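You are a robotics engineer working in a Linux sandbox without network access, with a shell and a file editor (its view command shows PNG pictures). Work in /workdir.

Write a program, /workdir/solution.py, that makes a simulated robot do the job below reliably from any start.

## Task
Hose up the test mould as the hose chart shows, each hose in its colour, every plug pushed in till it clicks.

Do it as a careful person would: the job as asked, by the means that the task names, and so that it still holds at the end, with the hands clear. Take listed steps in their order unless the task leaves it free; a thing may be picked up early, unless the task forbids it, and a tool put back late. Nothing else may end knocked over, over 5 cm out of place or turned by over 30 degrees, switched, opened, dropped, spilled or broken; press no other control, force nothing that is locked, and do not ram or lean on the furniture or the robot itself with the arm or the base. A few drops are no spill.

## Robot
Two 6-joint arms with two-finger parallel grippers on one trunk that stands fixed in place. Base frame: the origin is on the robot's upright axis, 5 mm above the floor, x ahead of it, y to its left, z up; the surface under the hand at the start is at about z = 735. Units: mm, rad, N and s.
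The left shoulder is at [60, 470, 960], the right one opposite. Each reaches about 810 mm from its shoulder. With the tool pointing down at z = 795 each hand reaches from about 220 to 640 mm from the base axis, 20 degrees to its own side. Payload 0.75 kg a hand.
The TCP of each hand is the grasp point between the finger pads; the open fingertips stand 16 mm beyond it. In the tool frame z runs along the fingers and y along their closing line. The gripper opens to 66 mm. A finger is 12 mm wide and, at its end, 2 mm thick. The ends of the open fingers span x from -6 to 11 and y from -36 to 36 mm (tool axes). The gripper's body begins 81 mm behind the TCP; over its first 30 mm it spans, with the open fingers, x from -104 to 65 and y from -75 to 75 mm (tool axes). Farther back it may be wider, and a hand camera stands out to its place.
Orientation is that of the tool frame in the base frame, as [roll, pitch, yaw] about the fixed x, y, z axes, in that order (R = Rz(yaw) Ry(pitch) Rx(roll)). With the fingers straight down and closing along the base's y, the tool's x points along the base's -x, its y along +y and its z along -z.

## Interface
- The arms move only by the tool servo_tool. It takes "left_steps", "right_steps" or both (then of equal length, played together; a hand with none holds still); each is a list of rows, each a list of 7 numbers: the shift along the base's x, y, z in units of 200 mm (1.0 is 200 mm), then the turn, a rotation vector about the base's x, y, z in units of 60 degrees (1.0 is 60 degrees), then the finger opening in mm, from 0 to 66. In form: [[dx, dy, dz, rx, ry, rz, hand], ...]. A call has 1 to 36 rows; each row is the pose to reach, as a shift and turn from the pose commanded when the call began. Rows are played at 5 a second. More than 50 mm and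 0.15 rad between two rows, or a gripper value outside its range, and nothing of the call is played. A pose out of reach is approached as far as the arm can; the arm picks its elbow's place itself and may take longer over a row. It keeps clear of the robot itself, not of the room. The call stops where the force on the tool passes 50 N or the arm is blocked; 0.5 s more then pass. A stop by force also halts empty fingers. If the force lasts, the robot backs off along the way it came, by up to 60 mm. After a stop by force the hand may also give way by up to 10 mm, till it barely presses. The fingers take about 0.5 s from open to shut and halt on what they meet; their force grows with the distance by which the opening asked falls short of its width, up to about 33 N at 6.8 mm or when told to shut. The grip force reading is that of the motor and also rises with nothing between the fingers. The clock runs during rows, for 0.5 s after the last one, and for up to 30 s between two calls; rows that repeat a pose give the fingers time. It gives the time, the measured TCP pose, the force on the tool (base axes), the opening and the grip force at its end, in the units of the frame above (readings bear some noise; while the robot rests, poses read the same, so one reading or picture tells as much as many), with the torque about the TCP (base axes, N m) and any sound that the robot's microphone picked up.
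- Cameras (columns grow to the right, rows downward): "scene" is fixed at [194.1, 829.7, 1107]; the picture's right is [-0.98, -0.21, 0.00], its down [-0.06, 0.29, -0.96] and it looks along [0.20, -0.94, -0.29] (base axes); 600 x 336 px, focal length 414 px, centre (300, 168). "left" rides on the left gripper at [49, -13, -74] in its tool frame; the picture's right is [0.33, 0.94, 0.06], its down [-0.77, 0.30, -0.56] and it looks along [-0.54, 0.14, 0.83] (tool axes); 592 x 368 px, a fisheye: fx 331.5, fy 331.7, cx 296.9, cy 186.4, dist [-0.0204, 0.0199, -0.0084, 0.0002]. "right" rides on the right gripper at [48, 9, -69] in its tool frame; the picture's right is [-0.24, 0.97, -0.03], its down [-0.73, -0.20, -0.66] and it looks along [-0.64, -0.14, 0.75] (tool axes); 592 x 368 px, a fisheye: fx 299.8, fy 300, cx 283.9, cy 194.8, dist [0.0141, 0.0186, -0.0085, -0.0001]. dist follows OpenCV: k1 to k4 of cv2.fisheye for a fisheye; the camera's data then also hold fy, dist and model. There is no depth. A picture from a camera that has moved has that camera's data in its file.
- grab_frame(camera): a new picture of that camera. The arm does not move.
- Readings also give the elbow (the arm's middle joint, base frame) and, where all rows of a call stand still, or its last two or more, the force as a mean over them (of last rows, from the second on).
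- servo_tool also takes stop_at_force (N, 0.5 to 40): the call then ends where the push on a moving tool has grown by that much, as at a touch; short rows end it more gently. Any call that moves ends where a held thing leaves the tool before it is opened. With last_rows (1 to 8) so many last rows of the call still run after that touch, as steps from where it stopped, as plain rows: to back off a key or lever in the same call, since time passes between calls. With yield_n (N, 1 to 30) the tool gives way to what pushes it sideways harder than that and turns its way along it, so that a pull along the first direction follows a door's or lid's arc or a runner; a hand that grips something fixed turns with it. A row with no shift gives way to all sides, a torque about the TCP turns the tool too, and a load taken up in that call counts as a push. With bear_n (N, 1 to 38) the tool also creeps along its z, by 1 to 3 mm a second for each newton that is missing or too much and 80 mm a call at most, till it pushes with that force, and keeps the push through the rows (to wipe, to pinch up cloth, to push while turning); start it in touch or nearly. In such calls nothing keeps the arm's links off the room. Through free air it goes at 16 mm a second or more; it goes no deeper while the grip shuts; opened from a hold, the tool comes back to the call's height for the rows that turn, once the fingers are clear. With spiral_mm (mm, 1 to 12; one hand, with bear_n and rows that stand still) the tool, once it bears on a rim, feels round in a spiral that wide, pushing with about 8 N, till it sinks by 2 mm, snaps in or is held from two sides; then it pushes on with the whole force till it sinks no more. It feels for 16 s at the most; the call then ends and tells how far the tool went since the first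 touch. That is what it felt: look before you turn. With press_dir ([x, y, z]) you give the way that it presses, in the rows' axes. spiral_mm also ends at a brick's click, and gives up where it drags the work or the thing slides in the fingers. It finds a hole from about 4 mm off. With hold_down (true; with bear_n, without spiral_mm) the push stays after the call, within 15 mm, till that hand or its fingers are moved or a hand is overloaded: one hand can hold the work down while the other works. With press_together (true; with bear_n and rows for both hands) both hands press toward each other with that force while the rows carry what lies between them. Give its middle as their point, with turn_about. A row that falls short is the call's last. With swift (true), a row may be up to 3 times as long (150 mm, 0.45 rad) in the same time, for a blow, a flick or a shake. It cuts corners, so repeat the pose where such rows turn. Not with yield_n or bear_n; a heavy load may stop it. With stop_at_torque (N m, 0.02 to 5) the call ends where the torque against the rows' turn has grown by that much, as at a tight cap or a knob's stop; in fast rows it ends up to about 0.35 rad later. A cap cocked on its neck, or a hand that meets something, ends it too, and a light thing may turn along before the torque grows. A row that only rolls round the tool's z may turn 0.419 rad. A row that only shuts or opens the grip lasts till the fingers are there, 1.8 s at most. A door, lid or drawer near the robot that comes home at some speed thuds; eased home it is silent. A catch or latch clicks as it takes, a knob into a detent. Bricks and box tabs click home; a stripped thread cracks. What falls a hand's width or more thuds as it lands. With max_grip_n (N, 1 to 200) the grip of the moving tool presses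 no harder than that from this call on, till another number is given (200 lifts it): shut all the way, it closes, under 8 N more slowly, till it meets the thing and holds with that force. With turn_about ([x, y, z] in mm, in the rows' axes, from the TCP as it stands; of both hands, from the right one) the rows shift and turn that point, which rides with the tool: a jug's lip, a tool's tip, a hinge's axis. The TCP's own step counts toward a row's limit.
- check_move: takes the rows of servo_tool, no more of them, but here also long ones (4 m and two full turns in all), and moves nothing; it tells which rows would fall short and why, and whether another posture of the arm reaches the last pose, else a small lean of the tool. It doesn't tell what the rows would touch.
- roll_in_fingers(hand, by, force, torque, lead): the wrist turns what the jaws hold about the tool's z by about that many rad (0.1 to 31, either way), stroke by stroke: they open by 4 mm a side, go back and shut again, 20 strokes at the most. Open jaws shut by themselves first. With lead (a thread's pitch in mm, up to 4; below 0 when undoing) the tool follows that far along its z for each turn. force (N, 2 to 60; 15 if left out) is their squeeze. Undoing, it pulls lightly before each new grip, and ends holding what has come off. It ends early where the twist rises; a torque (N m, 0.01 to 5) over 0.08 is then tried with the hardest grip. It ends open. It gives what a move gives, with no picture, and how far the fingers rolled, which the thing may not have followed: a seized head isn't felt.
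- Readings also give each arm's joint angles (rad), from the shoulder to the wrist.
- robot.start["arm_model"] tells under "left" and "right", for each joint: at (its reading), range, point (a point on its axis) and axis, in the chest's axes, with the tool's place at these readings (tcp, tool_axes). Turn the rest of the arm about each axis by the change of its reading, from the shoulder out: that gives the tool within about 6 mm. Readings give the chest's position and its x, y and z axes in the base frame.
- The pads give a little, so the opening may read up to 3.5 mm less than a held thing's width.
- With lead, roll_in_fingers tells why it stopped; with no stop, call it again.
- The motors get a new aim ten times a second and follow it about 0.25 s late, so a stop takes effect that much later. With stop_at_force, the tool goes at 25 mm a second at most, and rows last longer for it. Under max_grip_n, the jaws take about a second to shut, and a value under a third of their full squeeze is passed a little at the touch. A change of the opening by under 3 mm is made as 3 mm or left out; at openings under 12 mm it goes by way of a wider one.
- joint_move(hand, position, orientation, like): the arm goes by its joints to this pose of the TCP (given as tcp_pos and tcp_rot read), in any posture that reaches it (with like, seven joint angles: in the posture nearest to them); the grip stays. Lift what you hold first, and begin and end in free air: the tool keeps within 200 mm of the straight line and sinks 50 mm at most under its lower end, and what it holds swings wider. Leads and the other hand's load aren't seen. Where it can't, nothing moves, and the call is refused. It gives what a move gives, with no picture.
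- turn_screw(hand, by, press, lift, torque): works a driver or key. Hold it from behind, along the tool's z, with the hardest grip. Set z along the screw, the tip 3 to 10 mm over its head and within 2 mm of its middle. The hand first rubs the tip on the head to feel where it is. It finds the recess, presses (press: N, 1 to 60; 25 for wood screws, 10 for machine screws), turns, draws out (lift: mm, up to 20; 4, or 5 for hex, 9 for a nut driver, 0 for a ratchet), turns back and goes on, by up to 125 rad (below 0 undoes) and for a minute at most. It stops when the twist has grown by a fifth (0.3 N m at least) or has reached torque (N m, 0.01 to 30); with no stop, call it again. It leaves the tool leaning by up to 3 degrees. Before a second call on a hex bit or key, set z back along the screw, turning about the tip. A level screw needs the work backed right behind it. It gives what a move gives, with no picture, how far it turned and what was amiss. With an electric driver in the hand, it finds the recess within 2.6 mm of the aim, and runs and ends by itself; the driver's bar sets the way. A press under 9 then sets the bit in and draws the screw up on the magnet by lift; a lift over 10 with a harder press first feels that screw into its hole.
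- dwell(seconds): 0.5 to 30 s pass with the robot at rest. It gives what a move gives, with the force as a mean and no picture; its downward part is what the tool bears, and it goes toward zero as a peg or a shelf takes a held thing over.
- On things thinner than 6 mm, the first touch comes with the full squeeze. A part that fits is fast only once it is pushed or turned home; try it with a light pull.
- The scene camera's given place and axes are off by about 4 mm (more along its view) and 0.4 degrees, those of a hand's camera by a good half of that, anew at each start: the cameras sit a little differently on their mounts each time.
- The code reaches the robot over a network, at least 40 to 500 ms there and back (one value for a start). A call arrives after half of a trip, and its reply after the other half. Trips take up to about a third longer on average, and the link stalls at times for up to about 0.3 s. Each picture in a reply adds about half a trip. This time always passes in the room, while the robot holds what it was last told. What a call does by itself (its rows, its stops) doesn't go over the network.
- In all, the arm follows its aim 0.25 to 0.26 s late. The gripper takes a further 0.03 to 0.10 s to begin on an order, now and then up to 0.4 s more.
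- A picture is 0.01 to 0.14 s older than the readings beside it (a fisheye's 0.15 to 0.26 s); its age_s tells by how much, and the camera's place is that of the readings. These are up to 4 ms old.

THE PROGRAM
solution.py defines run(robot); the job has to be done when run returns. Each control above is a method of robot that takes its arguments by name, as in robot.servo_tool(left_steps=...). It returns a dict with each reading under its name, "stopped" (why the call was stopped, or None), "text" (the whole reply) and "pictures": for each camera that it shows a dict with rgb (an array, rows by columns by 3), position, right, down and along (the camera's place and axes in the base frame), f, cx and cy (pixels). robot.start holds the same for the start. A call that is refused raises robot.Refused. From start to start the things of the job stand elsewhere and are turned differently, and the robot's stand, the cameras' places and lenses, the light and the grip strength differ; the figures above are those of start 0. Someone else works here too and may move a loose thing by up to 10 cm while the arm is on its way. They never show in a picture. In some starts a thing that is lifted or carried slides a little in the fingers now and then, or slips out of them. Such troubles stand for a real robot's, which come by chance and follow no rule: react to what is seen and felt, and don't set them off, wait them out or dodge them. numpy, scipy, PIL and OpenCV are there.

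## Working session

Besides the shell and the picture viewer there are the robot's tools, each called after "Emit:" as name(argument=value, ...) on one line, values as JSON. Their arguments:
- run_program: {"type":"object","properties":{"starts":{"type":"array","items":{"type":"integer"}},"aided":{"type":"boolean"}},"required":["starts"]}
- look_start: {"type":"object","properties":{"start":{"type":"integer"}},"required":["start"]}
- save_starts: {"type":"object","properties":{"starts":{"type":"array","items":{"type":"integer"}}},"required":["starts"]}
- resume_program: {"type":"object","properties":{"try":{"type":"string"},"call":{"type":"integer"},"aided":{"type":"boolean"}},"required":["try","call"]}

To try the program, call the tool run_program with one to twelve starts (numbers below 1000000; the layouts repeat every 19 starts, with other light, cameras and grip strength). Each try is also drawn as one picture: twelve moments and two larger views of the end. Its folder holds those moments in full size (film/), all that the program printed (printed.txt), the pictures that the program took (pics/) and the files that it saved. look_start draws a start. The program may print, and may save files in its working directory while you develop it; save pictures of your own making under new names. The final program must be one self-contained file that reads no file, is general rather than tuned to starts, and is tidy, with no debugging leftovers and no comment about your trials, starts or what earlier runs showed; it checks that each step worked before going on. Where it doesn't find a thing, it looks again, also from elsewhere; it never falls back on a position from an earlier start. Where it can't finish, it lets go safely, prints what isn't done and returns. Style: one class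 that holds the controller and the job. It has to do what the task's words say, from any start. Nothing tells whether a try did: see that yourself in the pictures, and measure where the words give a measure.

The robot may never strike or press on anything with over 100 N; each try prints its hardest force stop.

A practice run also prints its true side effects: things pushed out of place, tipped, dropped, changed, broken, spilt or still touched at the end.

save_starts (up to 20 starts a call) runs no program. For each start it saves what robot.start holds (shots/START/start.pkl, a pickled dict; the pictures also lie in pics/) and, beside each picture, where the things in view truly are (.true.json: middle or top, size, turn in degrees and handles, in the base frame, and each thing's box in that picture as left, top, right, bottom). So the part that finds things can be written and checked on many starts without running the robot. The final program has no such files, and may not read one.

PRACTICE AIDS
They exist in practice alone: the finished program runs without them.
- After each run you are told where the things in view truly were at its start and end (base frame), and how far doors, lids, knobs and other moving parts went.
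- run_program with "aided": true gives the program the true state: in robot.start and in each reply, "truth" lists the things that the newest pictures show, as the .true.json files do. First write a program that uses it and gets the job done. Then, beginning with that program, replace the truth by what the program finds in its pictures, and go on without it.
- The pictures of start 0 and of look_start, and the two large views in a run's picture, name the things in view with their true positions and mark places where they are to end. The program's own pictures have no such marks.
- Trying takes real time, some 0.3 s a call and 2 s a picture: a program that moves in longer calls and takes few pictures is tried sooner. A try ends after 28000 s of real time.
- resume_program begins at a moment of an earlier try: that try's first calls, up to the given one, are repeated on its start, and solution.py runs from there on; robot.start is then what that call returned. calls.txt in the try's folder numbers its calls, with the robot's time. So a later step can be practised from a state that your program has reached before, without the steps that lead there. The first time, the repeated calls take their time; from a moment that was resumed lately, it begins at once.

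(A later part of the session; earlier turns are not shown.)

Emit:
run_program(starts=[19,21,22,25,26,29,30,34], aided=true)

```text
start 19: the program ran to its end; ended at 1193 s after 614 calls; force stops 0; side effects: none; picture: runs/016_start19/film.png
truly, at the start (base frame, mm): blue water hose middle [261.0, 269.0, 740.0]; blue hose plug middle [369.0, 330.0, 744.0], turned -86.0 degrees; blue hose plug middle [386.0, 228.0, 744.0], turned -86.0 degrees; blue water hose middle [356.0, 136.0, 740.0]; blue hose plug middle [475.0, 185.0, 744.0], turned -83.0 degrees; blue hose plug middle [468.0, 68.0, 744.0], turned -106.0 degrees; yellow water hose middle [322.0, -61.0, 740.0]; yellow hose plug middle [428.0, 23.0, 744.0], turned -71.0 degrees; yellow hose plug middle [446.0, -123.0, 744.0], turned -91.0 degrees; red water hose middle [253.0, -254.0, 740.0]; red hose plug middle [302.0, -146.0, 744.0], turned -49.0 degrees; red hose plug middle [358.0, -187.0, 744.0], turned -34.0 degrees; red water hose middle [366.0, -413.0, 740.0]; red hose plug middle [456.0, -321.0, 744.0], turned -75.0 degrees; red hose plug middle [496.0, -432.0, 744.0], turned -71.0 degrees
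truly, at the end (base frame, mm): blue water hose middle [382.0, 185.0, 768.0]; blue hose plug middle [494.0, 263.0, 783.0], turned -88.0 degrees; blue hose plug middle [497.0, 111.0, 782.0], turned -90.0 degrees; blue water hose middle [387.0, 102.0, 768.0]; blue hose plug middle [494.0, 204.0, 783.0], turned -87.0 degrees; blue hose plug middle [498.0, 6.0, 783.0], turned -91.0 degrees; yellow water hose middle [388.0, -19.0, 765.0]; yellow hose plug middle [498.0, 58.0, 783.0], turned -88.0 degrees; yellow hose plug middle [502.0, -100.0, 783.0], turned -89.0 degrees; red water hose middle [393.0, -148.0, 768.0]; red hose plug middle [501.0, -48.0, 783.0], turned -88.0 degrees; red hose plug middle [504.0, -246.0, 783.0], turned -91.0 degrees; red water hose middle [390.0, -232.0, 769.0]; red hose plug middle [502.0, -153.0, 783.0], turned -88.0 degrees; red hose plug middle [505.0, -306.0, 783.0], turned -89.0 degrees

start 21: the program ran to its end; ended at 1189 s after 614 calls; force stops 0; side effects: none; picture: runs/016_start21/film.png
truly, at the start (base frame, mm): blue water hose middle [263.0, 351.0, 754.0]; blue hose plug middle [385.0, 414.0, 758.0], turned -87.0 degrees; blue hose plug middle [371.0, 267.0, 758.0], turned -104.0 degrees; blue water hose middle [309.0, 148.0, 754.0]; blue hose plug middle [387.0, 245.0, 758.0], turned -62.0 degrees; blue hose plug middle [431.0, 172.0, 758.0], turned -56.0 degrees; yellow water hose middle [337.0, -6.0, 754.0]; yellow hose plug middle [425.0, 92.0, 758.0], turned -65.0 degrees; yellow hose plug middle [468.0, -22.0, 758.0], turned -74.0 degrees; red water hose middle [352.0, -223.0, 760.0]; red hose plug middle [428.0, -124.0, 758.0], turned -60.0 degrees; red hose plug middle [478.0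, -211.0, 758.0], turned -60.0 degrees; red water hose middle [261.0, -271.0, 754.0]; red hose plug middle [379.0, -229.0, 758.0], turned -91.0 degrees; red hose plug middle [378.0, -304.0, 758.0], turned -83.0 degrees
truly, at the end (base frame, mm): blue water hose middle [348.0, 189.0, 779.0]; blue hose plug middle [447.0, 284.0, 797.0], turned -81.0 degrees; blue hose plug middle [472.0, 134.0, 797.0], turned -81.0 degrees; blue water hose middle [367.0, 107.0, 781.0]; blue hose plug middle [456.0, 225.0, 797.0], turned -80.0 degrees; blue hose plug middle [491.0, 30.0, 797.0], turned -81.0 degrees; yellow water hose middle [384.0, -15.0, 779.0]; yellow hose plug middle [482.0, 82.0, 797.0], turned -80.0 degrees; yellow hose plug middle [509.0, -74.0, 797.0], turned -81.0 degrees; red water hose middle [409.0, -137.0, 789.0]; red hose plug middle [500.0, -23.0, 797.0], turned -80.0 degrees; red hose plug middle [534.0, -218.0, 797.0], turned -81.0 degrees; red water hose middle [419.0, -222.0, 782.0]; red hose plug middle [517.0, -127.0, 797.0], turned -80.0 degrees; red hose plug middle [544.0, -277.0, 797.0], turned -81.0 degrees

start 22: the program ran to its end; ended at 1179 s after 563 calls; force stops 0; side effects: none; picture: runs/016_start22/film.png
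truly, at the start (base frame, mm): blue water hose middle [434.0, 180.0, 756.0]; blue hose plug middle [549.0, 219.0, 757.0], turned -90.0 degrees; blue hose plug middle [551.0, 119.0, 757.0], turned -90.0 degrees; blue water hose middle [311.0, 162.0, 756.0]; blue hose plug middle [440.0, 167.0, 757.0], turned -108.0 degrees; blue hose plug middle [396.0, 66.0, 758.0], turned -117.0 degrees; yellow water hose middle [355.0, 91.0, 754.0]; yellow hose plug middle [481.0, 108.0, 757.0], turned -105.0 degrees; yellow hose plug middle [455.0, 12.0, 757.0], turned -105.0 degrees; red water hose middle [381.0, -106.0, 754.0]; red hose plug middle [506.0, -84.0, 757.0], turned -103.0 degrees; red hose plug middle [483.0, -182.0, 757.0], turned -103.0 degrees; red water hose middle [362.0, -388.0, 754.0]; red hose plug middle [469.0, -318.0, 757.0], turned -82.0 degrees; red hose plug middle [486.0, -422.0, 757.0], turned -80.0 degrees
truly, at the end (base frame, mm): blue water hose middle [452.0, 180.0, 782.0]; blue hose plug middle [570.0, 239.0, 797.0], turned -94.0 degrees; blue hose plug middle [558.0, 87.0, 796.0], turned -95.0 degrees; blue water hose middle [448.0, 89.0, 782.0]; blue hose plug middle [565.0, 180.0, 796.0], turned -94.0 degrees; blue hose plug middle [550.0, -18.0, 797.0], turned -95.0 degrees; yellow water hose middle [435.0, -37.0, 780.0]; yellow hose plug middle [554.0, 34.0, 796.0], turned -95.0 degrees; yellow hose plug middle [541.0, -123.0, 797.0], turned -95.0 degrees; red water hose middle [429.0, -162.0, 779.0]; red hose plug middle [545.0, -71.0, 796.0], turned -93.0 degrees; red water hose middle [418.0, -243.0, 782.0]; red hose plug middle [537.0, -176.0, 797.0], turned -94.0 degrees; red hose plug middle [524.0, -328.0, 797.0], turned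 -95.0 degrees

start 25: the program did not end by itself; ended at 110 s after 64 calls; force stops 0; side effects: none; picture: runs/016_start25/film.png
truly, at the start (base frame, mm): blue water hose middle [369.0, 288.0, 752.0]; blue hose plug middle [488.0, 305.0, 755.0], turned -105.0 degrees; blue hose plug middle [475.0, 218.0, 755.0], turned -109.0 degrees; blue water hose middle [372.0, 115.0, 752.0]; blue hose plug middle [493.0, 173.0, 755.0], turned -90.0 degrees; blue hose plug middle [478.0, 29.0, 755.0], turned -105.0 degrees; yellow water hose middle [397.0, -37.0, 755.0]; yellow hose plug middle [523.0, -35.0, 756.0], turned -115.0 degrees; yellow hose plug middle [482.0, -126.0, 755.0], turned -114.0 degrees; red water hose middle [275.0, -66.0, 752.0]; red hose plug middle [409.0, -70.0, 755.0], turned -114.0 degrees; red hose plug middle [335.0, -183.0, 755.0], turned -128.0 degrees; red water hose middle [429.0, -431.0, 752.0]; red hose plug middle [468.0, -308.0, 755.0], turned -50.0 degrees; red hose plug middle [552.0, -391.0, 755.0], turned -43.0 degrees
truly, at the end (base frame, mm): blue water hose middle [369.0, 288.0, 752.0]; blue hose plug middle [488.0, 305.0, 755.0], turned -105.0 degrees; blue hose plug middle [475.0, 218.0, 755.0], turned -109.0 degrees; blue water hose middle [372.0, 115.0, 752.0]; blue hose plug middle [493.0, 173.0, 755.0], turned -90.0 degrees; blue hose plug middle [478.0, 29.0, 755.0], turned -105.0 degrees; yellow water hose middle [397.0, -37.0, 755.0]; yellow hose plug middle [523.0, -35.0, 756.0], turned -115.0 degrees; yellow hose plug middle [482.0, -126.0, 755.0], turned -114.0 degrees; red water hose middle [275.0, -66.0, 752.0]; red hose plug middle [409.0, -70.0, 755.0], turned -114.0 degrees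; red hose plug middle [335.0, -183.0, 755.0], turned -128.0 degrees; red water hose middle [429.0, -431.0, 752.0]; red hose plug middle [468.0, -308.0, 755.0], turned -50.0 degrees; red hose plug middle [552.0, -391.0, 755.0], turned -43.0 degrees

start 26: the program ran to its end; ended at 1670 s after 742 calls; force stops 8, the hardest at 53 N; side effects: none; picture: runs/016_start26/film.png
truly, at the start (base frame, mm): blue water hose middle [287.0, 358.0, 747.0]; blue hose plug middle [311.0, 495.0, 745.0], turned -33.0 degrees; blue hose plug middle [420.0, 386.0, 746.0], turned -53.0 degrees; blue water hose middle [291.0, 312.0, 741.0]; blue hose plug middle [415.0, 336.0, 745.0], turned -103.0 degrees; blue hose plug middle [394.0, 238.0, 745.0], turned -102.0 degrees; yellow water hose middle [377.0, 66.0, 743.0]; yellow hose plug middle [450.0, 167.0, 745.0], turned -61.0 degrees; yellow hose plug middle [503.0, 82.0, 745.0], turned -60.0 degrees; red water hose middle [335.0, -13.0, 742.0]; red hose plug middle [456.0, 30.0, 746.0], turned -94.0 degrees; red hose plug middle [445.0, -78.0, 745.0], turned -96.0 degrees; red water hose middle [329.0, -239.0, 741.0]; red hose plug middle [384.0, -129.0, 745.0], turned -51.0 degrees; red hose plug middle [448.0, -197.0, 745.0], turned -47.0 degrees
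truly, at the end (base frame, mm): blue water hose middle [367.0, 319.0, 770.0]; blue hose plug middle [471.0, 410.0, 782.0], turned -84.0 degrees; blue hose plug middle [488.0, 255.0, 783.0], turned -85.0 degrees; blue water hose middle [383.0, 234.0, 779.0]; blue hose plug middle [477.0, 353.0, 783.0], turned -81.0 degrees; blue hose plug middle [499.0, 153.0, 782.0], turned -84.0 degrees; yellow water hose middle [394.0, 95.0, 778.0]; yellow hose plug middle [492.0, 203.0, 782.0], turned -82.0 degrees; yellow hose plug middle [509.0, 52.0, 782.0], turned -84.0 degrees; red water hose middle [408.0, -9.0, 767.0]; red hose plug middle [505.0, 103.0, 783.0], turned -83.0 degrees; red hose plug middle [527.0, -97.0, 782.0], turned -84.0 degrees; red water hose middle [413.0, -86.0, 766.0]; red hose plug middle [516.0, 2.0, 783.0], turned -83.0 degrees; red hose plug middle [533.0, -153.0, 782.0], turned -84.0 degrees

start 29: the program did not end by itself; ended at 300 s after 150 calls; force stops 0; side effects: none; picture: runs/016_start29/film.png
truly, at the start (base frame, mm): blue water hose middle [332.0, 235.0, 751.0]; blue hose plug middle [457.0, 250.0, 754.0], turned -106.0 degrees; blue hose plug middle [433.0, 167.0, 754.0], turned -98.0 degrees; blue water hose middle [354.0, -20.0, 753.0]; blue hose plug middle [445.0, 67.0, 754.0], turned -68.0 degrees; blue hose plug middle [479.0, -23.0, 755.0], turned -68.0 degrees; yellow water hose middle [349.0, -72.0, 763.0]; yellow hose plug middle [480.0, -72.0, 756.0], turned -115.0 degrees; yellow hose plug middle [416.0, -187.0, 755.0], turned -127.0 degrees; red water hose middle [344.0, -131.0, 754.0]; red hose plug middle [464.0, -159.0, 755.0], turned -128.0 degrees; red hose plug middle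 [409.0, -242.0, 754.0], turned -128.0 degrees; red water hose middle [310.0, -484.0, 751.0]; red hose plug middle [416.0, -401.0, 754.0], turned -77.0 degrees; red hose plug middle [432.0, -549.0, 754.0], turned -97.0 degrees
truly, at the end (base frame, mm): blue water hose middle [332.0, 235.0, 751.0]; blue hose plug middle [457.0, 250.0, 754.0], turned -106.0 degrees; blue hose plug middle [433.0, 167.0, 754.0], turned -98.0 degrees; blue water hose middle [354.0, -20.0, 753.0]; blue hose plug middle [445.0, 67.0, 754.0], turned -68.0 degrees; blue hose plug middle [479.0, -23.0, 755.0], turned -68.0 degrees; yellow water hose middle [349.0, -72.0, 763.0]; yellow hose plug middle [480.0, -72.0, 756.0], turned -115.0 degrees; yellow hose plug middle [416.0, -187.0, 755.0], turned -127.0 degrees; red water hose middle [344.0, -131.0, 754.0]; red hose plug middle [464.0, -159.0, 755.0], turned -128.0 degrees; red hose plug middle [409.0, -242.0, 754.0], turned -128.0 degrees; red water hose middle [310.0, -484.0, 751.0]; red hose plug middle [416.0, -401.0, 754.0], turned -77.0 degrees; red hose plug middle [432.0, -549.0, 754.0], turned -97.0 degrees

start 30: the program ran to its end; ended at 1306 s after 586 calls; force stops 0; side effects: none; picture: runs/016_start30/film.png
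truly, at the start (base frame, mm): blue water hose middle [460.0, 335.0, 739.0]; blue hose plug middle [571.0, 323.0, 742.0], turned -119.0 degrees; blue hose plug middle [568.0, 292.0, 742.0], turned -91.0 degrees; blue water hose middle [265.0, 53.0, 739.0]; blue hose plug middle [384.0, 37.0, 742.0], turned -123.0 degrees; blue hose plug middle [348.0, -43.0, 742.0], turned -117.0 degrees; yellow water hose middle [357.0, -137.0, 742.0]; yellow hose plug middle [438.0, -45.0, 743.0], turned -67.0 degrees; yellow hose plug middle [482.0, -135.0, 742.0], turned -67.0 degrees; red water hose middle [282.0, -254.0, 742.0]; red hose plug middle [375.0, -166.0, 742.0], turned -66.0 degrees; red hose plug middle [405.0, -265.0, 743.0], turned -70.0 degrees; red water hose middle [347.0, -303.0, 740.0]; red hose plug middle [459.0, -233.0, 742.0], turned -83.0 degrees; red hose plug middle [461.0, -378.0, 742.0], turned -104.0 degrees
truly, at the end (base frame, mm): blue water hose middle [429.0, 128.0, 766.0]; blue hose plug middle [541.0, 209.0, 778.0], turned -91.0 degrees; blue hose plug middle [539.0, 47.0, 778.0], turned -91.0 degrees; blue water hose middle [431.0, 56.0, 766.0]; blue hose plug middle [540.0, 155.0, 778.0], turned -89.0 degrees; blue hose plug middle [537.0, -48.0, 778.0], turned -93.0 degrees; yellow water hose middle [428.0, -72.0, 758.0]; yellow hose plug middle [538.0, -1.0, 778.0], turned -90.0 degrees; yellow hose plug middle [536.0, -145.0, 778.0], turned -91.0 degrees; red water hose middle [429.0, -196.0, 765.0]; red hose plug middle [537.0, -97.0, 778.0], turned -90.0 degrees; red hose plug middle [534.0, -301.0, 778.0], turned -92.0 degrees; red water hose middle [424.0, -273.0, 760.0]; red hose plug middle [535.0, -193.0, 777.0], turned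 -90.0 degrees; red hose plug middle [534.0, -354.0, 778.0], turned -92.0 degrees

start 34: the program ran to its end; ended at 1135 s after 583 calls; force stops 0; side effects: none; picture: runs/016_start34/film.png
truly, at the start (base frame, mm): blue water hose middle [373.0, 255.0, 754.0]; blue hose plug middle [451.0, 354.0, 758.0], turned -61.0 degrees; blue hose plug middle [498.0, 266.0, 758.0], turned -61.0 degrees; blue water hose middle [269.0, 186.0, 760.0]; blue hose plug middle [392.0, 246.0, 758.0], turned -89.0 degrees; blue hose plug middle [374.0, 103.0, 758.0], turned -101.0 degrees; yellow water hose middle [357.0, 121.0, 754.0]; yellow hose plug middle [470.0, 177.0, 758.0], turned -87.0 degrees; yellow hose plug middle [475.0, 77.0, 758.0], turned -87.0 degrees; red water hose middle [313.0, -153.0, 759.0]; red hose plug middle [302.0, -22.0, 758.0], turned -20.0 degrees; red hose plug middle [430.0, -82.0, 758.0], turned -37.0 degrees; red water hose middle [347.0, -208.0, 754.0]; red hose plug middle [462.0, -157.0, 758.0], turned -90.0 degrees; red hose plug middle [463.0, -257.0, 758.0], turned -90.0 degrees
truly, at the end (base frame, mm): blue water hose middle [410.0, 202.0, 775.0]; blue hose plug middle [515.0, 289.0, 794.0], turned -85.0 degrees; blue hose plug middle [526.0, 131.0, 794.0], turned -87.0 degrees; blue water hose middle [418.0, 126.0, 782.0]; blue hose plug middle [518.0, 234.0, 794.0], turned -85.0 degrees; blue hose plug middle [532.0, 33.0, 794.0], turned -88.0 degrees; yellow water hose middle [422.0, -1.0, 777.0]; yellow hose plug middle [529.0, 81.0, 794.0], turned -87.0 degrees; yellow hose plug middle [539.0, -66.0, 794.0], turned -87.0 degrees; red water hose middle [436.0, -126.0, 778.0]; red hose plug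 middle [536.0, -17.0, 794.0], turned -84.0 degrees; red hose plug middle [550.0, -219.0, 794.0], turned -88.0 degrees; red water hose middle [438.0, -203.0, 775.0]; red hose plug middle [542.0, -115.0, 794.0], turned -85.0 degrees; red hose plug middle [554.0, -274.0, 794.0], turned -87.0 degrees
```

```bash
cd /workdir && ls runs | tail -20 && for s in 25 29; do echo == $s; ls runs/016_start$s; tail -c 3000 runs/016_start$s/printed.txt; done
```

```text
012_start5
013_start5
014_start0
014_start13
014_start14
014_start5
014_start8
014_start9
015_start13
015_start5
015_start8
015_start9
016_start19
016_start21
016_start22
016_start25
016_start26
016_start29
016_start30
016_start34
== 25
calls.pkl
calls.txt
film
film.png
log.txt
pics
printed.txt
solution.py
== 29
calls.pkl
calls.txt
film
film.png
log.txt
pics
printed.txt
solution.py
```

```bash
cd /workdir; wc -l src/*; ls dev
```

```text
  187 src/00_head.py
   86 src/10_kin.py
   88 src/20_motion.py
   67 src/30_cam.py
   89 src/40_calib.py
  109 src/50_row.py
   51 src/55_bench.py
   93 src/60_plugs.py
   92 src/65_hoses.py
  188 src/70_plan.py
  196 src/80_handle.py
   88 src/90_job.py
 1334 total
all.sh
build.py
devtail.py
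e1.py
e2.py
e3.py
e4.py
e5.py
e6.py
ed.py
fake.py
fitmodel.py
fric.py
geo.py
lg.py
lg.sh
mont.py
off.py
plot.py
probe_base.py
sfm.py
sol.py
sv.py
t0.py
t1.py
t10.py
t11.py
t12.py
t13.py
t14.py
t15.py
t16.py
t17.py
t18.py
t19.py
t2.py
t20.py
t21.py
t22.py
t23.py
t24.py
t25.py
t26.py
t27.py
t28.py
t29.py
t3.py
t30.py
t31.py
t32.py
t33.py
t34.py
t35.py
t36.py
t37.py
t38.py
t39.py
t4.py
t40.py
t41.py
t5.py
t6.py
t7.py
t8.py
t9.py
```

```bash
cd /workdir && for s in 25 29; do echo == $s; tail -c 1500 runs/016_start$s/log.txt; echo; tail -n 5 runs/016_start$s/calls.txt | cut -c1-300; ls -la runs/016_start$s; done; free -m; dmesg 2>/dev/null | tail
```

```text
== 25
[43 73] seat left [ 3.44 -1.38  0.39] 0.00039695618584578707
[64 110] seat right [-2.69 -1.51  4.38] 0.00039869945259005113
[64 110] cal [269 297 204 112  62 248 223 186 172  98 296 212 197 198 312 161 180 113 106 257 201 182 167 108 162  70  96  68  80 155]

60 102.8 s servo_tool
61 102.9 s grab_frame
62 105.7 s servo_tool
63 105.8 s grab_frame
64 109.6 s servo_tool
total 22688
drwxr-xr-x  4 agent agent     4096 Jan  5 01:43 .
drwxr-xr-x 60 agent agent     4096 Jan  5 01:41 ..
-rw-r--r--  1 agent agent 21797346 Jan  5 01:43 calls.pkl
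-rw-r--r--  1 agent agent     1337 Jan  1  1970 calls.txt
drwxr-xr-x  2 agent agent     4096 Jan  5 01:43 film
-rw-r--r--  1 agent agent  1324670 Jan  1  1970 film.png
-rw-r--r--  1 agent agent      259 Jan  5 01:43 log.txt
drwxr-xr-x  2 agent agent     4096 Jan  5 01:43 pics
-rw-r--r--  1 agent agent        0 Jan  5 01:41 printed.txt
-rw-r--r--  1 agent agent    80451 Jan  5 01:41 solution.py
== 29
[43 80] seat left [ 1.74 -1.11 -1.77] 0.0025373164989508368
[64 124] seat right [-1.33 -1.27  2.42] 0.0003974448238496242
[64 124] cal [349 198 138 118  78 384 398 389 361 200 303 306 229 233 313  88 205  44  78 251 369 252 294 310 374 195 296 267 262 262]
[64 124] row [594.67 -45.15 807.95  84.67 -30.54  53.3   97.13  44.51] [ 0.12  0.1   0.39  0.07  0.06  0.15 -0.02  0.28  0.    0.  ]
[129 257] seat left [0.13 0.51 0.58] 0.002887871008503101
[150 299] seat right [ 0.06 -0.13 -0.06] 0.0020511667361253205
[150 299] cal [324 184 166 155  94 292 385 292 281 181 302 257 273 249 334  57 169  53  70 330 278 216 281 229 266 125 184 247 249 335]

146 291.8 s servo_tool
147 292.0 s grab_frame
148 295.1 s servo_tool
149 295.4 s grab_frame
150 299.4 s servo_tool
total 48692
drwxr-xr-x  4 agent agent     4096 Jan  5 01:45 .
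drwxr-xr-x 60 agent agent     4096 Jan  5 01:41 ..
-rw-r--r--  1 agent agent 48302093 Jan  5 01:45 calls.pkl
-rw-r--r--  1 agent agent     3289 Jan  1  1970 calls.txt
drwxr-xr-x  2 agent agent     4096 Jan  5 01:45 film
-rw-r--r--  1 agent agent  1442072 Jan  1  1970 film.png
-rw-r--r--  1 agent agent      647 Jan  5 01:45 log.txt
drwxr-xr-x  2 agent agent     4096 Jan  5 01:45 pics
-rw-r--r--  1 agent agent        0 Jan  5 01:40 printed.txt
-rw-r--r--  1 agent agent    80451 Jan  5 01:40 solution.py
               total        used        free      shared  buff/cache   available
Mem:            3984         280        3793          13          71        3704
Swap:              0           0           0
```

```bash
cd /workdir && cat src/00_head.py src/10_kin.py src/20_motion.py src/30_cam.py
```

```text
"""Hose up the test mould: A-1 and B-3 in blue, 2-5 in yellow, 4-C and 6-D in red."""
import itertools
from collections import Counter, namedtuple
from dataclasses import dataclass, replace

import cv2
import numpy as np
from scipy import ndimage
from scipy.optimize import least_squares, minimize
from scipy.spatial import cKDTree
from scipy.spatial.transform import Rotation

CHART = {"A1": "blue", "B3": "blue", "25": "yellow", "4C": "red", "6D": "red"}
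SOCKETS = "AB123456CD"                                   # from the robot's left to its right
SOCKET_PITCH, SOCKET_HEIGHT = 52.6, 47.5                 # at a scale of 1, like the plug's sizes
MOULD_BOX = (15, -178, -60), (200, 178, 43)
BLOCK_BOX = (16, -62, -60), (85, 62, 38)
SOCKET_BOX = (-1, -12, -12), (20, 12, 12)
PLUGGED_BOX = (-33, -11, -11), (20, 11, 11)
COLOURS, YELLOW = ("blue", "yellow", "red"), 1
PLUG_RADIUS, NUT_END, NIPPLE_END = 8.5, 21.0, 34.0       # the ends as seen from the sleeve's middle
PLUG_BODY = np.array([(28, 0), (17, 5), (17, -5), (5, 4.5), (5, -4.5), (-7, 4.5), (-7, -4.5)])
LEVER = 20.0                                             # a plug's turns are counted in mm at this radius
AREA = (80.0, -680.0), (700.0, 680.0)                     # in which hoses are looked for
CELL, LOWEST_LAYER = np.array([2.0, 2.0, 6.0]), -3.0     # of the hose map
HOSE_RADIUS, HOSE_LENGTH = 3.8, 387.0                    # the length from plug to plug
REST_SPAN = 120.0, 185.0                                 # how far aside of a seated plug the other one comes to rest
WORST_HOSE = 26.0                                        # the highest cost of a course that is believed
STATIONS = (40, -20), (160, -10), (280, 0), (380, 0), (490, 0)  # of the survey: y and heading, for the left hand
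SURVEY_SHIFTS = (0, 0), (50, 50), (-50, -40), (30, 110)   # ahead and outward, for looking again
ROW_VIEWS = [(0, 230, -30, 0, -10), (40, 170, 10, 25, -15), (110, 160, -35, 10, 0),  # place along the row,
             (130, 170, 40, 20, -10), (200, 240, 0, -10, 10),                        # distance, heading,
             (285, 160, -20, 15, 15), (255, 170, 35, 15, -10)]                       # pitch and roll
AIMS = (0, 0), (0, 2.5), (0, -2.5), (2.5, 0), (-2.5, 0)  # left of and above the bore, try by try
LEAST_MATCH = 0.24                                       # of an outline with a close view, to be a plug
CARRY_HEIGHT = 88.0                                      # of the tool over the table
CATCH_FORCE = 30.0                                       # at which a carried hose is taken to have caught
PUSH_FORCES = 3, 6, 9, 12, 15, 19, 23, 27, 31, 35, 39
MOST_ROUNDS, MOST_SETBACKS = 40, 9                        # in all, and in a row
HANDS = ("left", "right")
SIDE = {"left": 1, "right": -1}
JOINTS = [0, 1, 3, 4, 5, 6]                              # the readings that are real joints
JOINT_PLAY = np.array([3.5, 13, 10, 2, 2, 4]) / 1000     # rad by which friction lets a joint trail
JOINT_GIVE = np.array([13, 3.5, 4.4, 18, 7, 50]) / 1e6    # rad by which a joint yields to 1 N mm
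ERROR_SPREAD = np.r_[np.radians([0.4] * 3 + [2.5] * 3), [0.8] * 3, np.radians([0.3] * 3), [4.0] * 3]
WRIST_PLAY = np.radians(0.4)                             # by which a wrist joint sits anew in each pose
RAY_NOISE = 0.003                                        # rad by which a ray may miss its landmark
FINGER_CORNER = np.array([7.6, 34.0, 17.6])              # of an open fingertip, in the tool frame
HOLD = np.array([5.0, 0.0, 8.5])                         # where a plug's axis passes between the pads
FINGER_SHAPE = (17, 10, 0, 2), (-63, 24, -25, 37)        # z, greatest and least x, thickness: tip and root
UP = np.array([0.0, 0.0, 1.0])
BASE = np.zeros(3), np.eye(3)


def unit(v):
    return v / np.maximum(np.linalg.norm(v, axis=-1, keepdims=True), 1e-9)


def turn(rotvec):
    """Rotation matrices of rotation vectors."""
    rotvec = np.asarray(rotvec, float)
    return Rotation.from_rotvec(rotvec.reshape(-1, 3)).as_matrix().reshape(rotvec.shape + (3,))


def rotvec(matrix):
    return Rotation.from_matrix(matrix).as_rotvec()


def apply(matrix, v):
    return np.einsum("...ij,...j->...i", matrix, v)


def wrap(angle):
    return (angle + np.pi) % (2 * np.pi) - np.pi


def ramp(value, zero, one):
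    return np.clip((value - zero) / (one - zero), 0, 1)


def peaks(values, size, least):
    """Indices of the local maxima, highest first."""
    found = np.argwhere((values == ndimage.maximum_filter(values, size)) & (values > least))
    return sorted(map(tuple, found), key=lambda index: -values[index])


def level(heading):
    """The level unit vector of a heading."""
    return np.stack([np.cos(heading), np.sin(heading), np.zeros_like(heading)], -1)


def direction(heading, tilt):
    return level(heading) * np.cos(tilt)[..., None] + UP * np.sin(tilt)[..., None]


def plug_outline():
    """A plug's edges as seen from its side. Each row: the point (along, across, toward the eye), the way out, is it brass."""
    rows = [[x, side * radius, 0, 0, side, 0, brass] for side in (-1, 1)
            for back, front, count, radius, brass in ((-26, -20, 3, 3.65, 0), (-9, 8, 7, 8.1, 0), (13, 19, 2, 9.2, 1))
            for x in np.linspace(back, front, count)]
    for x, radius, angles, brass in ((-10.7, 8.1, np.r_[95:146:10, 215:266:10], 0), (10.7, 8.1, np.r_[-65:66:10], 0),
                                     (33.3, 3.7, np.r_[-60:61:24], 1)):
        rows += [[x, radius * y, radius * z, 0.7 * np.copysign(z, x), y, 0.7 * z, brass] for z, y, _ in level(np.radians(angles))]
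    rows += [[20.8, side * y, z, 0.5, side * out, 0.5, 1] for side in (-1, 1) for y, z, out in ((3.2, 8, 0), (5.4, 6.6, 0.7), (7.5, 2.9, 0.7))]
    return np.array(rows)


OUTLINE = plug_outline()


def tool_axes(heading, pitch, roll=0.0):
    """Fingers down, then leant forward by pitch, rolled about the heading and turned to it."""
    x, y, z = np.eye(3)
    return (turn(np.multiply.outer(heading, z)) @ turn(np.multiply.outer(roll, x))
            @ turn(np.multiply.outer(pitch, -y)) @ np.diag([-1.0, 1.0, -1.0]))


@dataclass(eq=False)
class Plug:
    """A plug's colour (an index into COLOURS), the middle of its sleeve and the way it points."""
    colour: int
    place: np.ndarray
    heading: float
    tilt: float = 0.0
    score: float = 0.0
    socket: str = ""                                     # in which it sits, if any

    @property
    def axis(self):
        return direction(self.heading, self.tilt)

    def moved(self, pos, axes):
        """The plug, given in a frame that has this pose, as it lies outside of that frame."""
        x, y, z = axes @ self.axis
        return replace(self, place=pos + axes @ self.place, heading=np.arctan2(y, x), tilt=np.arcsin(z))

    def nudged(self, x):
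        """The plug shifted and turned by five amounts in about mm."""
        return replace(self, place=self.place + x[:3], heading=self.heading + x[3] / LEVER, tilt=self.tilt + x[4] / LEVER)

    def overlaps(self, other):
        apart = np.linalg.norm((self.place - other.place) * [1, 1, 0.5])
        return self.colour == other.colour and apart < 10 and self.axis @ other.axis > 0.5


@dataclass(eq=False)
class Hose:
    """Two plugs, the course from the first to the second, and how ill that fits the pictures."""
    ends: tuple
    course: np.ndarray
    cost: float

    @property
    def points(self):
        """Points that cover it from end to end when each is as thick as a hose."""
        first, second = (end.place + PLUG_BODY @ [end.axis, level(end.heading + np.pi / 2)] for end in self.ends)
        return np.vstack([first, self.course, second[::-1]])

    @property
    def sockets(self):
        return {end.socket for end in self.ends if end.socket}


Step = namedtuple("Step", "hose plug socket hand pitch strain")


class HoseJob:
    """Controller and job. Poses are true poses in the base frame unless called 'read'."""

    def __init__(self, robot):
        self.robot = robot
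        self.reply = robot.start
        self.chain = {h: self.read_chain(h) for h in HANDS}
        self.mount = {h: self.read_mount(h) for h in HANDS}
        self.seat = {h: np.zeros(3) for h in HANDS}      # how far the camera sits off its stated place
        self.errors = {h: np.zeros(15) for h in HANDS}   # joint offsets, camera shift and turn, arm shift
        self.play = {h: JOINT_PLAY.copy() for h in HANDS}
        self.slack = {h: np.zeros(6) for h in HANDS}     # how far each joint trails its command
        self.opening = {h: 66.0 for h in HANDS}
        self.free = {}                                   # pixels that the open fingers leave free
        self.ground = {}                                 # the table's colour to each camera
        self.sockets, self.heading = {}, 0.0             # the faces' middles, and the way into them
        self.filled = set()                              # the sockets in which a plug has clicked
        self.hose_map, self.hoses = None, []             # as the last survey showed them
        self.failures = Counter()                        # by socket
        self.table, self.scale = 742.0, 1.0              # first guesses, till the sockets are found

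    # ---------------------------------------------------------------- kinematics

    def read_chain(self, hand):
        """The arm's axes, points and tool pose with all joints at zero."""
        model = self.robot.start["arm_model"][hand]
        chest = np.array(self.robot.start["chest position"])
        axes = unit(np.array(model["axis"])[JOINTS])
        points = np.vstack([np.array(model["point"])[JOINTS], model["tcp"]]) + chest
        tool = turn(rotvec(np.array(model["tool_axes"]).T))
        for j, angle in enumerate(np.array(model["at"])[JOINTS]):
            back = turn(-angle * axes[j])
            axes[j:] = axes[j:] @ back.T
            points[j:] = points[j] + (points[j:] - points[j]) @ back.T
            tool = back @ tool
        return dict(axes=axes, points=points, tool=tool, range=np.array(model["range"])[JOINTS])

    def read_mount(self, hand):
        """The camera's stated place and axes in the tool frame."""
        pos, axes = self.forward(hand, np.array(self.robot.start["arm_model"][hand]["at"])[JOINTS])
        picture = self.robot.start["pictures"][hand]
        return axes.T @ (picture["position"] - pos), axes.T @ self.stated_axes(picture)

    @staticmethod
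    def stated_axes(picture):
        return turn(rotvec(np.column_stack([picture["right"], picture["down"], picture["along"]])))

    def forward(self, hand, q):
        """Tool position and axes for joint angles (any number of leading dimensions)."""
        chain = self.chain[hand]
        pos, axes = chain["points"][6], chain["tool"]
        for j in range(5, -1, -1):
            step = turn(q[..., j, None] * chain["axes"][j])
            pos = chain["points"][j] + apply(step, pos - chain["points"][j])
            axes = step @ axes
        return pos, axes

    def inverse(self, hand, pos, axes):
        """Joint angles, elbow up and wrist bent down; the elbow is straight where out of reach."""
        chain = self.chain[hand]
        a, p = chain["axes"], chain["points"]
        ahead = unit(np.cross(a[1], UP))
        upper, fore = (complex(v @ UP, v @ ahead) for v in (p[2] - p[1], p[4] - p[2]))
        reach = pos - apply(axes, chain["tool"].T @ (p[6] - p[4])) - p[1]
        q0 = np.arctan2(reach @ np.cross(a[0], ahead), reach @ ahead)
        span = reach[..., 2] + 1j * np.hypot(reach[..., 0], reach[..., 1])
        cos_bend = (abs(span) ** 2 - abs(upper) ** 2 - abs(fore) ** 2) / (2 * abs(upper * fore))
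        q2 = np.arccos(np.clip(cos_bend, -1, 1)) - np.angle(fore / upper)
        q1 = np.angle(span / (upper + fore * np.exp(1j * q2)))
        arm = turn(np.multiply.outer(q0, a[0])) @ turn(np.multiply.outer(q1 + q2, a[1]))
        basis = np.column_stack([np.cross(a[4], a[3]), a[4], a[3]])
        m = basis.T @ np.swapaxes(arm, -1, -2) @ axes @ chain["tool"].T @ basis
        q3 = np.arctan2(m[..., 1, 2], m[..., 0, 2])
        q4 = np.arctan2(np.hypot(m[..., 0, 2], m[..., 1, 2]), m[..., 2, 2])
        q5 = np.arctan2(m[..., 2, 1], -m[..., 2, 0]) * np.sign(a[5] @ a[3])
        return np.stack([q0, q1, q2, q3, q4, q5], -1)

    def pose_at(self, hand, joints, errors=None):
        """The true tool pose at these read joint angles."""
        errors = self.errors[hand] if errors is None else errors
        pos, axes = self.forward(hand, joints + errors[:6])
        return pos + errors[12:], axes

    def joints_for(self, hand, pos, axes):
        """The joint angles that are read at this true tool pose."""
        return self.inverse(hand, pos - self.errors[hand][12:], axes) - self.errors[hand][:6]

    def room(self, hand, pos, axes):
        """Rad left to the nearest joint limit, the straight elbow or the straight wrist."""
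        q = self.joints_for(hand, pos, axes)
        low, high = self.chain[hand]["range"].T.copy()
        low[2:5], high[3] = (0.3, -2.1, 0.15), 2.1
        return np.minimum(q - low, high - q - 0.03).min(-1)

    def read_joints(self, hand):
        axes = Rotation.from_euler("xyz", self.reply[hand + "_tcp_rot"]).as_matrix()
        return self.inverse(hand, np.array(self.reply[hand + "_tcp_pos"]), axes)

    def pose(self, hand):
        return self.pose_at(hand, self.read_joints(hand))

    def force(self, hand):
        return np.array(self.reply[hand + "_wrist_force"])

    def width(self, hand):
        return self.reply[hand + "_grip_width"]

    # ---------------------------------------------------------------- motion

    def send(self, hand, commands, opening=None, **options):
        """Play joint commands (read angles, one per row); tells whether all rows were played."""
        pos0, axes0 = self.forward(hand, self.read_joints(hand) + self.slack[hand])
        pos, axes = self.forward(hand, commands)
        if opening is not None:
            self.opening[hand] = float(opening)
        rows = np.column_stack([(pos - pos0) / 200, rotvec(axes @ axes0.T) / np.radians(60),
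                                np.full(len(pos), self.opening[hand])])
        self.reply = self.robot.servo_tool(**{hand + "_steps": rows.tolist()}, **options)
        if self.reply["stopped"]:
            self.slack[hand] = np.zeros(6)
        return not self.reply["stopped"] and "out of reach" not in self.reply["text"]

    def follow(self, hand, path, opening=None, rest=1, **options):
        """Go through read joint angles, one set per row, leading each joint by its friction."""
        play = self.play[hand]
        for part in np.array_split(path, len(path) // 30 + 1):
            slack = aim = self.slack[hand]
            last, commands = self.read_joints(hand), []
            for q in [*part] + rest * [part[-1]]:
                moves = np.abs(q - last) > 0.0015
                aim = np.where(moves, np.sign(q - last) * play, aim)
                slack = slack + np.clip(aim - slack, -play, play)
                last = np.where(moves, q, last)
                commands.append(last + slack)
            if not self.send(hand, np.array(commands), opening, **options):
                return False
            self.slack[hand] = slack
        return True

    def route(self, hand, start, end, step):
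        """Joint angles, a row apart, from pose to pose: straight if the joints allow it."""
        shift, swing = end[0] - start[0], rotvec(end[1] @ start[1].T)
        part = np.linspace(0, 1, 200)[:, None]
        pos, axes = start[0] + part * shift, turn(part * swing) @ start[1]
        path, room = self.joints_for(hand, pos, axes), self.room(hand, pos, axes)
        if room.min() < min(room[0], room[-1], 0.05) - 0.02:
            path = path[0] + part * (path[-1] - path[0])
            pos, axes = self.pose_at(hand, path)
        rows = np.max([np.linalg.norm(np.diff(pos, axis=0), axis=1) / step,
                       np.linalg.norm(rotvec(axes[1:] @ np.swapaxes(axes[:-1], 1, 2)), axis=1) / 0.1,
                       np.abs(np.diff(path, axis=0)).max(1) / 0.18], axis=0)
        rows = np.r_[0, np.cumsum(rows + 1e-9)]
        marks = np.linspace(0, rows[-1], int(rows[-1]) + 2)[1:]
        return np.column_stack([np.interp(marks, rows, q) for q in path.T])

    def move(self, hand, *poses, step=32.0, opening=None, **options):
        """Go through the poses; tells whether the tool got to the last one unhindered."""
        corners = [self.pose(hand), *poses]
        path = np.vstack([self.route(hand, a, b, step) for a, b in zip(corners, corners[1:])])
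        return self.follow(hand, path, opening, **options)

    def trim(self, hand, pos, axes, within=1.3, tries=4):
        """Work off what friction and sag have left between the tool and a pose."""
        for _ in range(tries):
            at, at_axes = self.pose(hand)
            self.note('trim', (at - pos).round(1), np.degrees(rotvec(at_axes @ axes.T)).round(1), (self.play[hand] * 1e3).round(1))  #D
            if np.linalg.norm(at - pos) < within and np.linalg.norm(rotvec(at_axes @ axes.T)) < 0.02:
                return True
            before, slack = self.read_joints(hand), self.slack[hand]
            wanted = self.joints_for(hand, pos, axes) - before
            if not self.move(hand, (pos, axes), rest=3):
                return False
            short = (wanted - (self.read_joints(hand) - before)) * np.sign(wanted)
            reversed_ = (np.abs(wanted) > 0.0015) & (slack * np.sign(wanted) < -0.8 * self.play[hand])
            play = np.clip(self.play[hand] + [0.25, 0.25, 0.25, 0, 0, 0] * short * reversed_, 0.4 * JOINT_PLAY, 1.8 * JOINT_PLAY)
            self.slack[hand] *= play / self.play[hand]
            self.play[hand] = play
        return False

    def give(self, hand, point, force):
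        """How far the joints trail their commands when a point of the tool pushes with this force."""
        pos, axes = self.pose_at(hand, self.read_joints(hand) + 1e-4 * np.eye(7, 6))
        places = pos + axes @ point
        return JOINT_GIVE * ((places[:6] - places[6]) @ force) / 1e-4

    def lean(self, hand, command):
        """Ease the joints' commands over to these, with the tool in touch."""
        start = self.read_joints(hand) + self.slack[hand]
        rows = max(4, int(np.abs(command - start).max() / 0.03))
        if self.send(hand, np.vstack([np.linspace(start, command, rows + 1)[1:], command, command])):
            self.slack[hand] = command - self.read_joints(hand)

    def stay(self, hand, rows, opening=None, **options):
        return self.send(hand, np.tile(self.read_joints(hand) + self.slack[hand], (rows, 1)), opening, **options)

    # ---------------------------------------------------------------- cameras

    def look(self, hand):
        """A picture of the hand's camera, with the read joint angles at which it was taken."""
        view = dict(self.robot.grab_frame(camera=hand)["pictures"][hand], hand=hand, opening=self.width(hand))
        axes = self.stated_axes(view) @ self.mount[hand][1].T
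        view["joints"] = self.inverse(hand, view["position"] - axes @ self.mount[hand][0], axes)
        return view

    def camera_at(self, hand, joints, errors=None):
        errors = self.errors[hand] if errors is None else errors
        pos, axes = self.pose_at(hand, joints, errors)
        place, lean = self.mount[hand]
        return pos + apply(axes, place + self.seat[hand] + errors[6:9]), axes @ turn(errors[9:12]) @ lean

    def camera(self, view):
        return self.camera_at(view["hand"], view["joints"])

    @staticmethod
    def lens(view, angle):
        """Fisheye radius per radian off the axis."""
        return np.polyval([*view["dist"][::-1], 1.0], angle ** 2)

    def project(self, view, points):
        """Pixels (column, row) of points."""
        place, axes = self.camera(view)
        local = (points - place) @ axes
        off = np.maximum(np.hypot(local[..., 0], local[..., 1]), 1e-9)
        angle = np.minimum(np.arctan2(off, local[..., 2]), 1.5)
        gain = (angle * self.lens(view, angle) / off)[..., None]
        return local[..., :2] * gain * [view["f"], view["fy"]] + [view["cx"] - 0.5, view["cy"] - 0.5]

    def local_rays(self, view, pixels):
        """Unit rays through pixels, in the camera's axes."""
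        xy = (np.asarray(pixels) + 0.5 - [view["cx"], view["cy"]]) / [view["f"], view["fy"]]
        angle = radius = np.linalg.norm(xy, axis=-1, keepdims=True)
        for _ in range(6):
            angle = radius / self.lens(view, angle)
        return np.concatenate([unit(xy) * np.sin(angle), np.cos(angle)], -1)

    def on_plane(self, view, pixels, point, normal=UP):
        """Where the rays through pixels meet a plane."""
        place, axes = self.camera(view)
        rays = self.local_rays(view, pixels) @ axes.T
        return place + rays * (((point - place) @ normal) / (rays @ normal))[..., None]

    def sample(self, view, image, points):
        """Values of an image of this view at a grid of points; zero outside the picture."""
        return cv2.remap(image, self.project(view, points).astype(np.float32), None, cv2.INTER_LINEAR)

    def viewpoint(self, hand, target, distance, heading, pitch, roll=0.0):
        """The reachable pose nearest to the wished lean that shows the target between the fingers."""
        steps = np.radians(np.arange(-40, 41, 8))
        change = np.array(list(itertools.product(steps, repeat=3)))
        axes = tool_axes(*(change + [heading, pitch, roll]).T)
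        place = self.mount[hand][0]
        pos = target - axes @ (place + distance * unit([0, 0, 14] - place))
        lack = np.maximum(0.15 - self.room(hand, pos, axes), 0)
        low = np.maximum(self.table + 122 - pos[:, 2], 0)
        cost = change ** 2 @ [0.5, 1, 1] + 30 * lack + 0.1 * low
        best = np.argmin(cost)
        return (pos[best], axes[best]), cost[best]

    def look_at(self, hand, target, distance, heading, pitch, roll=0.0):
        self.move(hand, self.viewpoint(hand, target, distance, heading, pitch, roll)[0], opening=66, rest=5)
        return self.look(hand)
```

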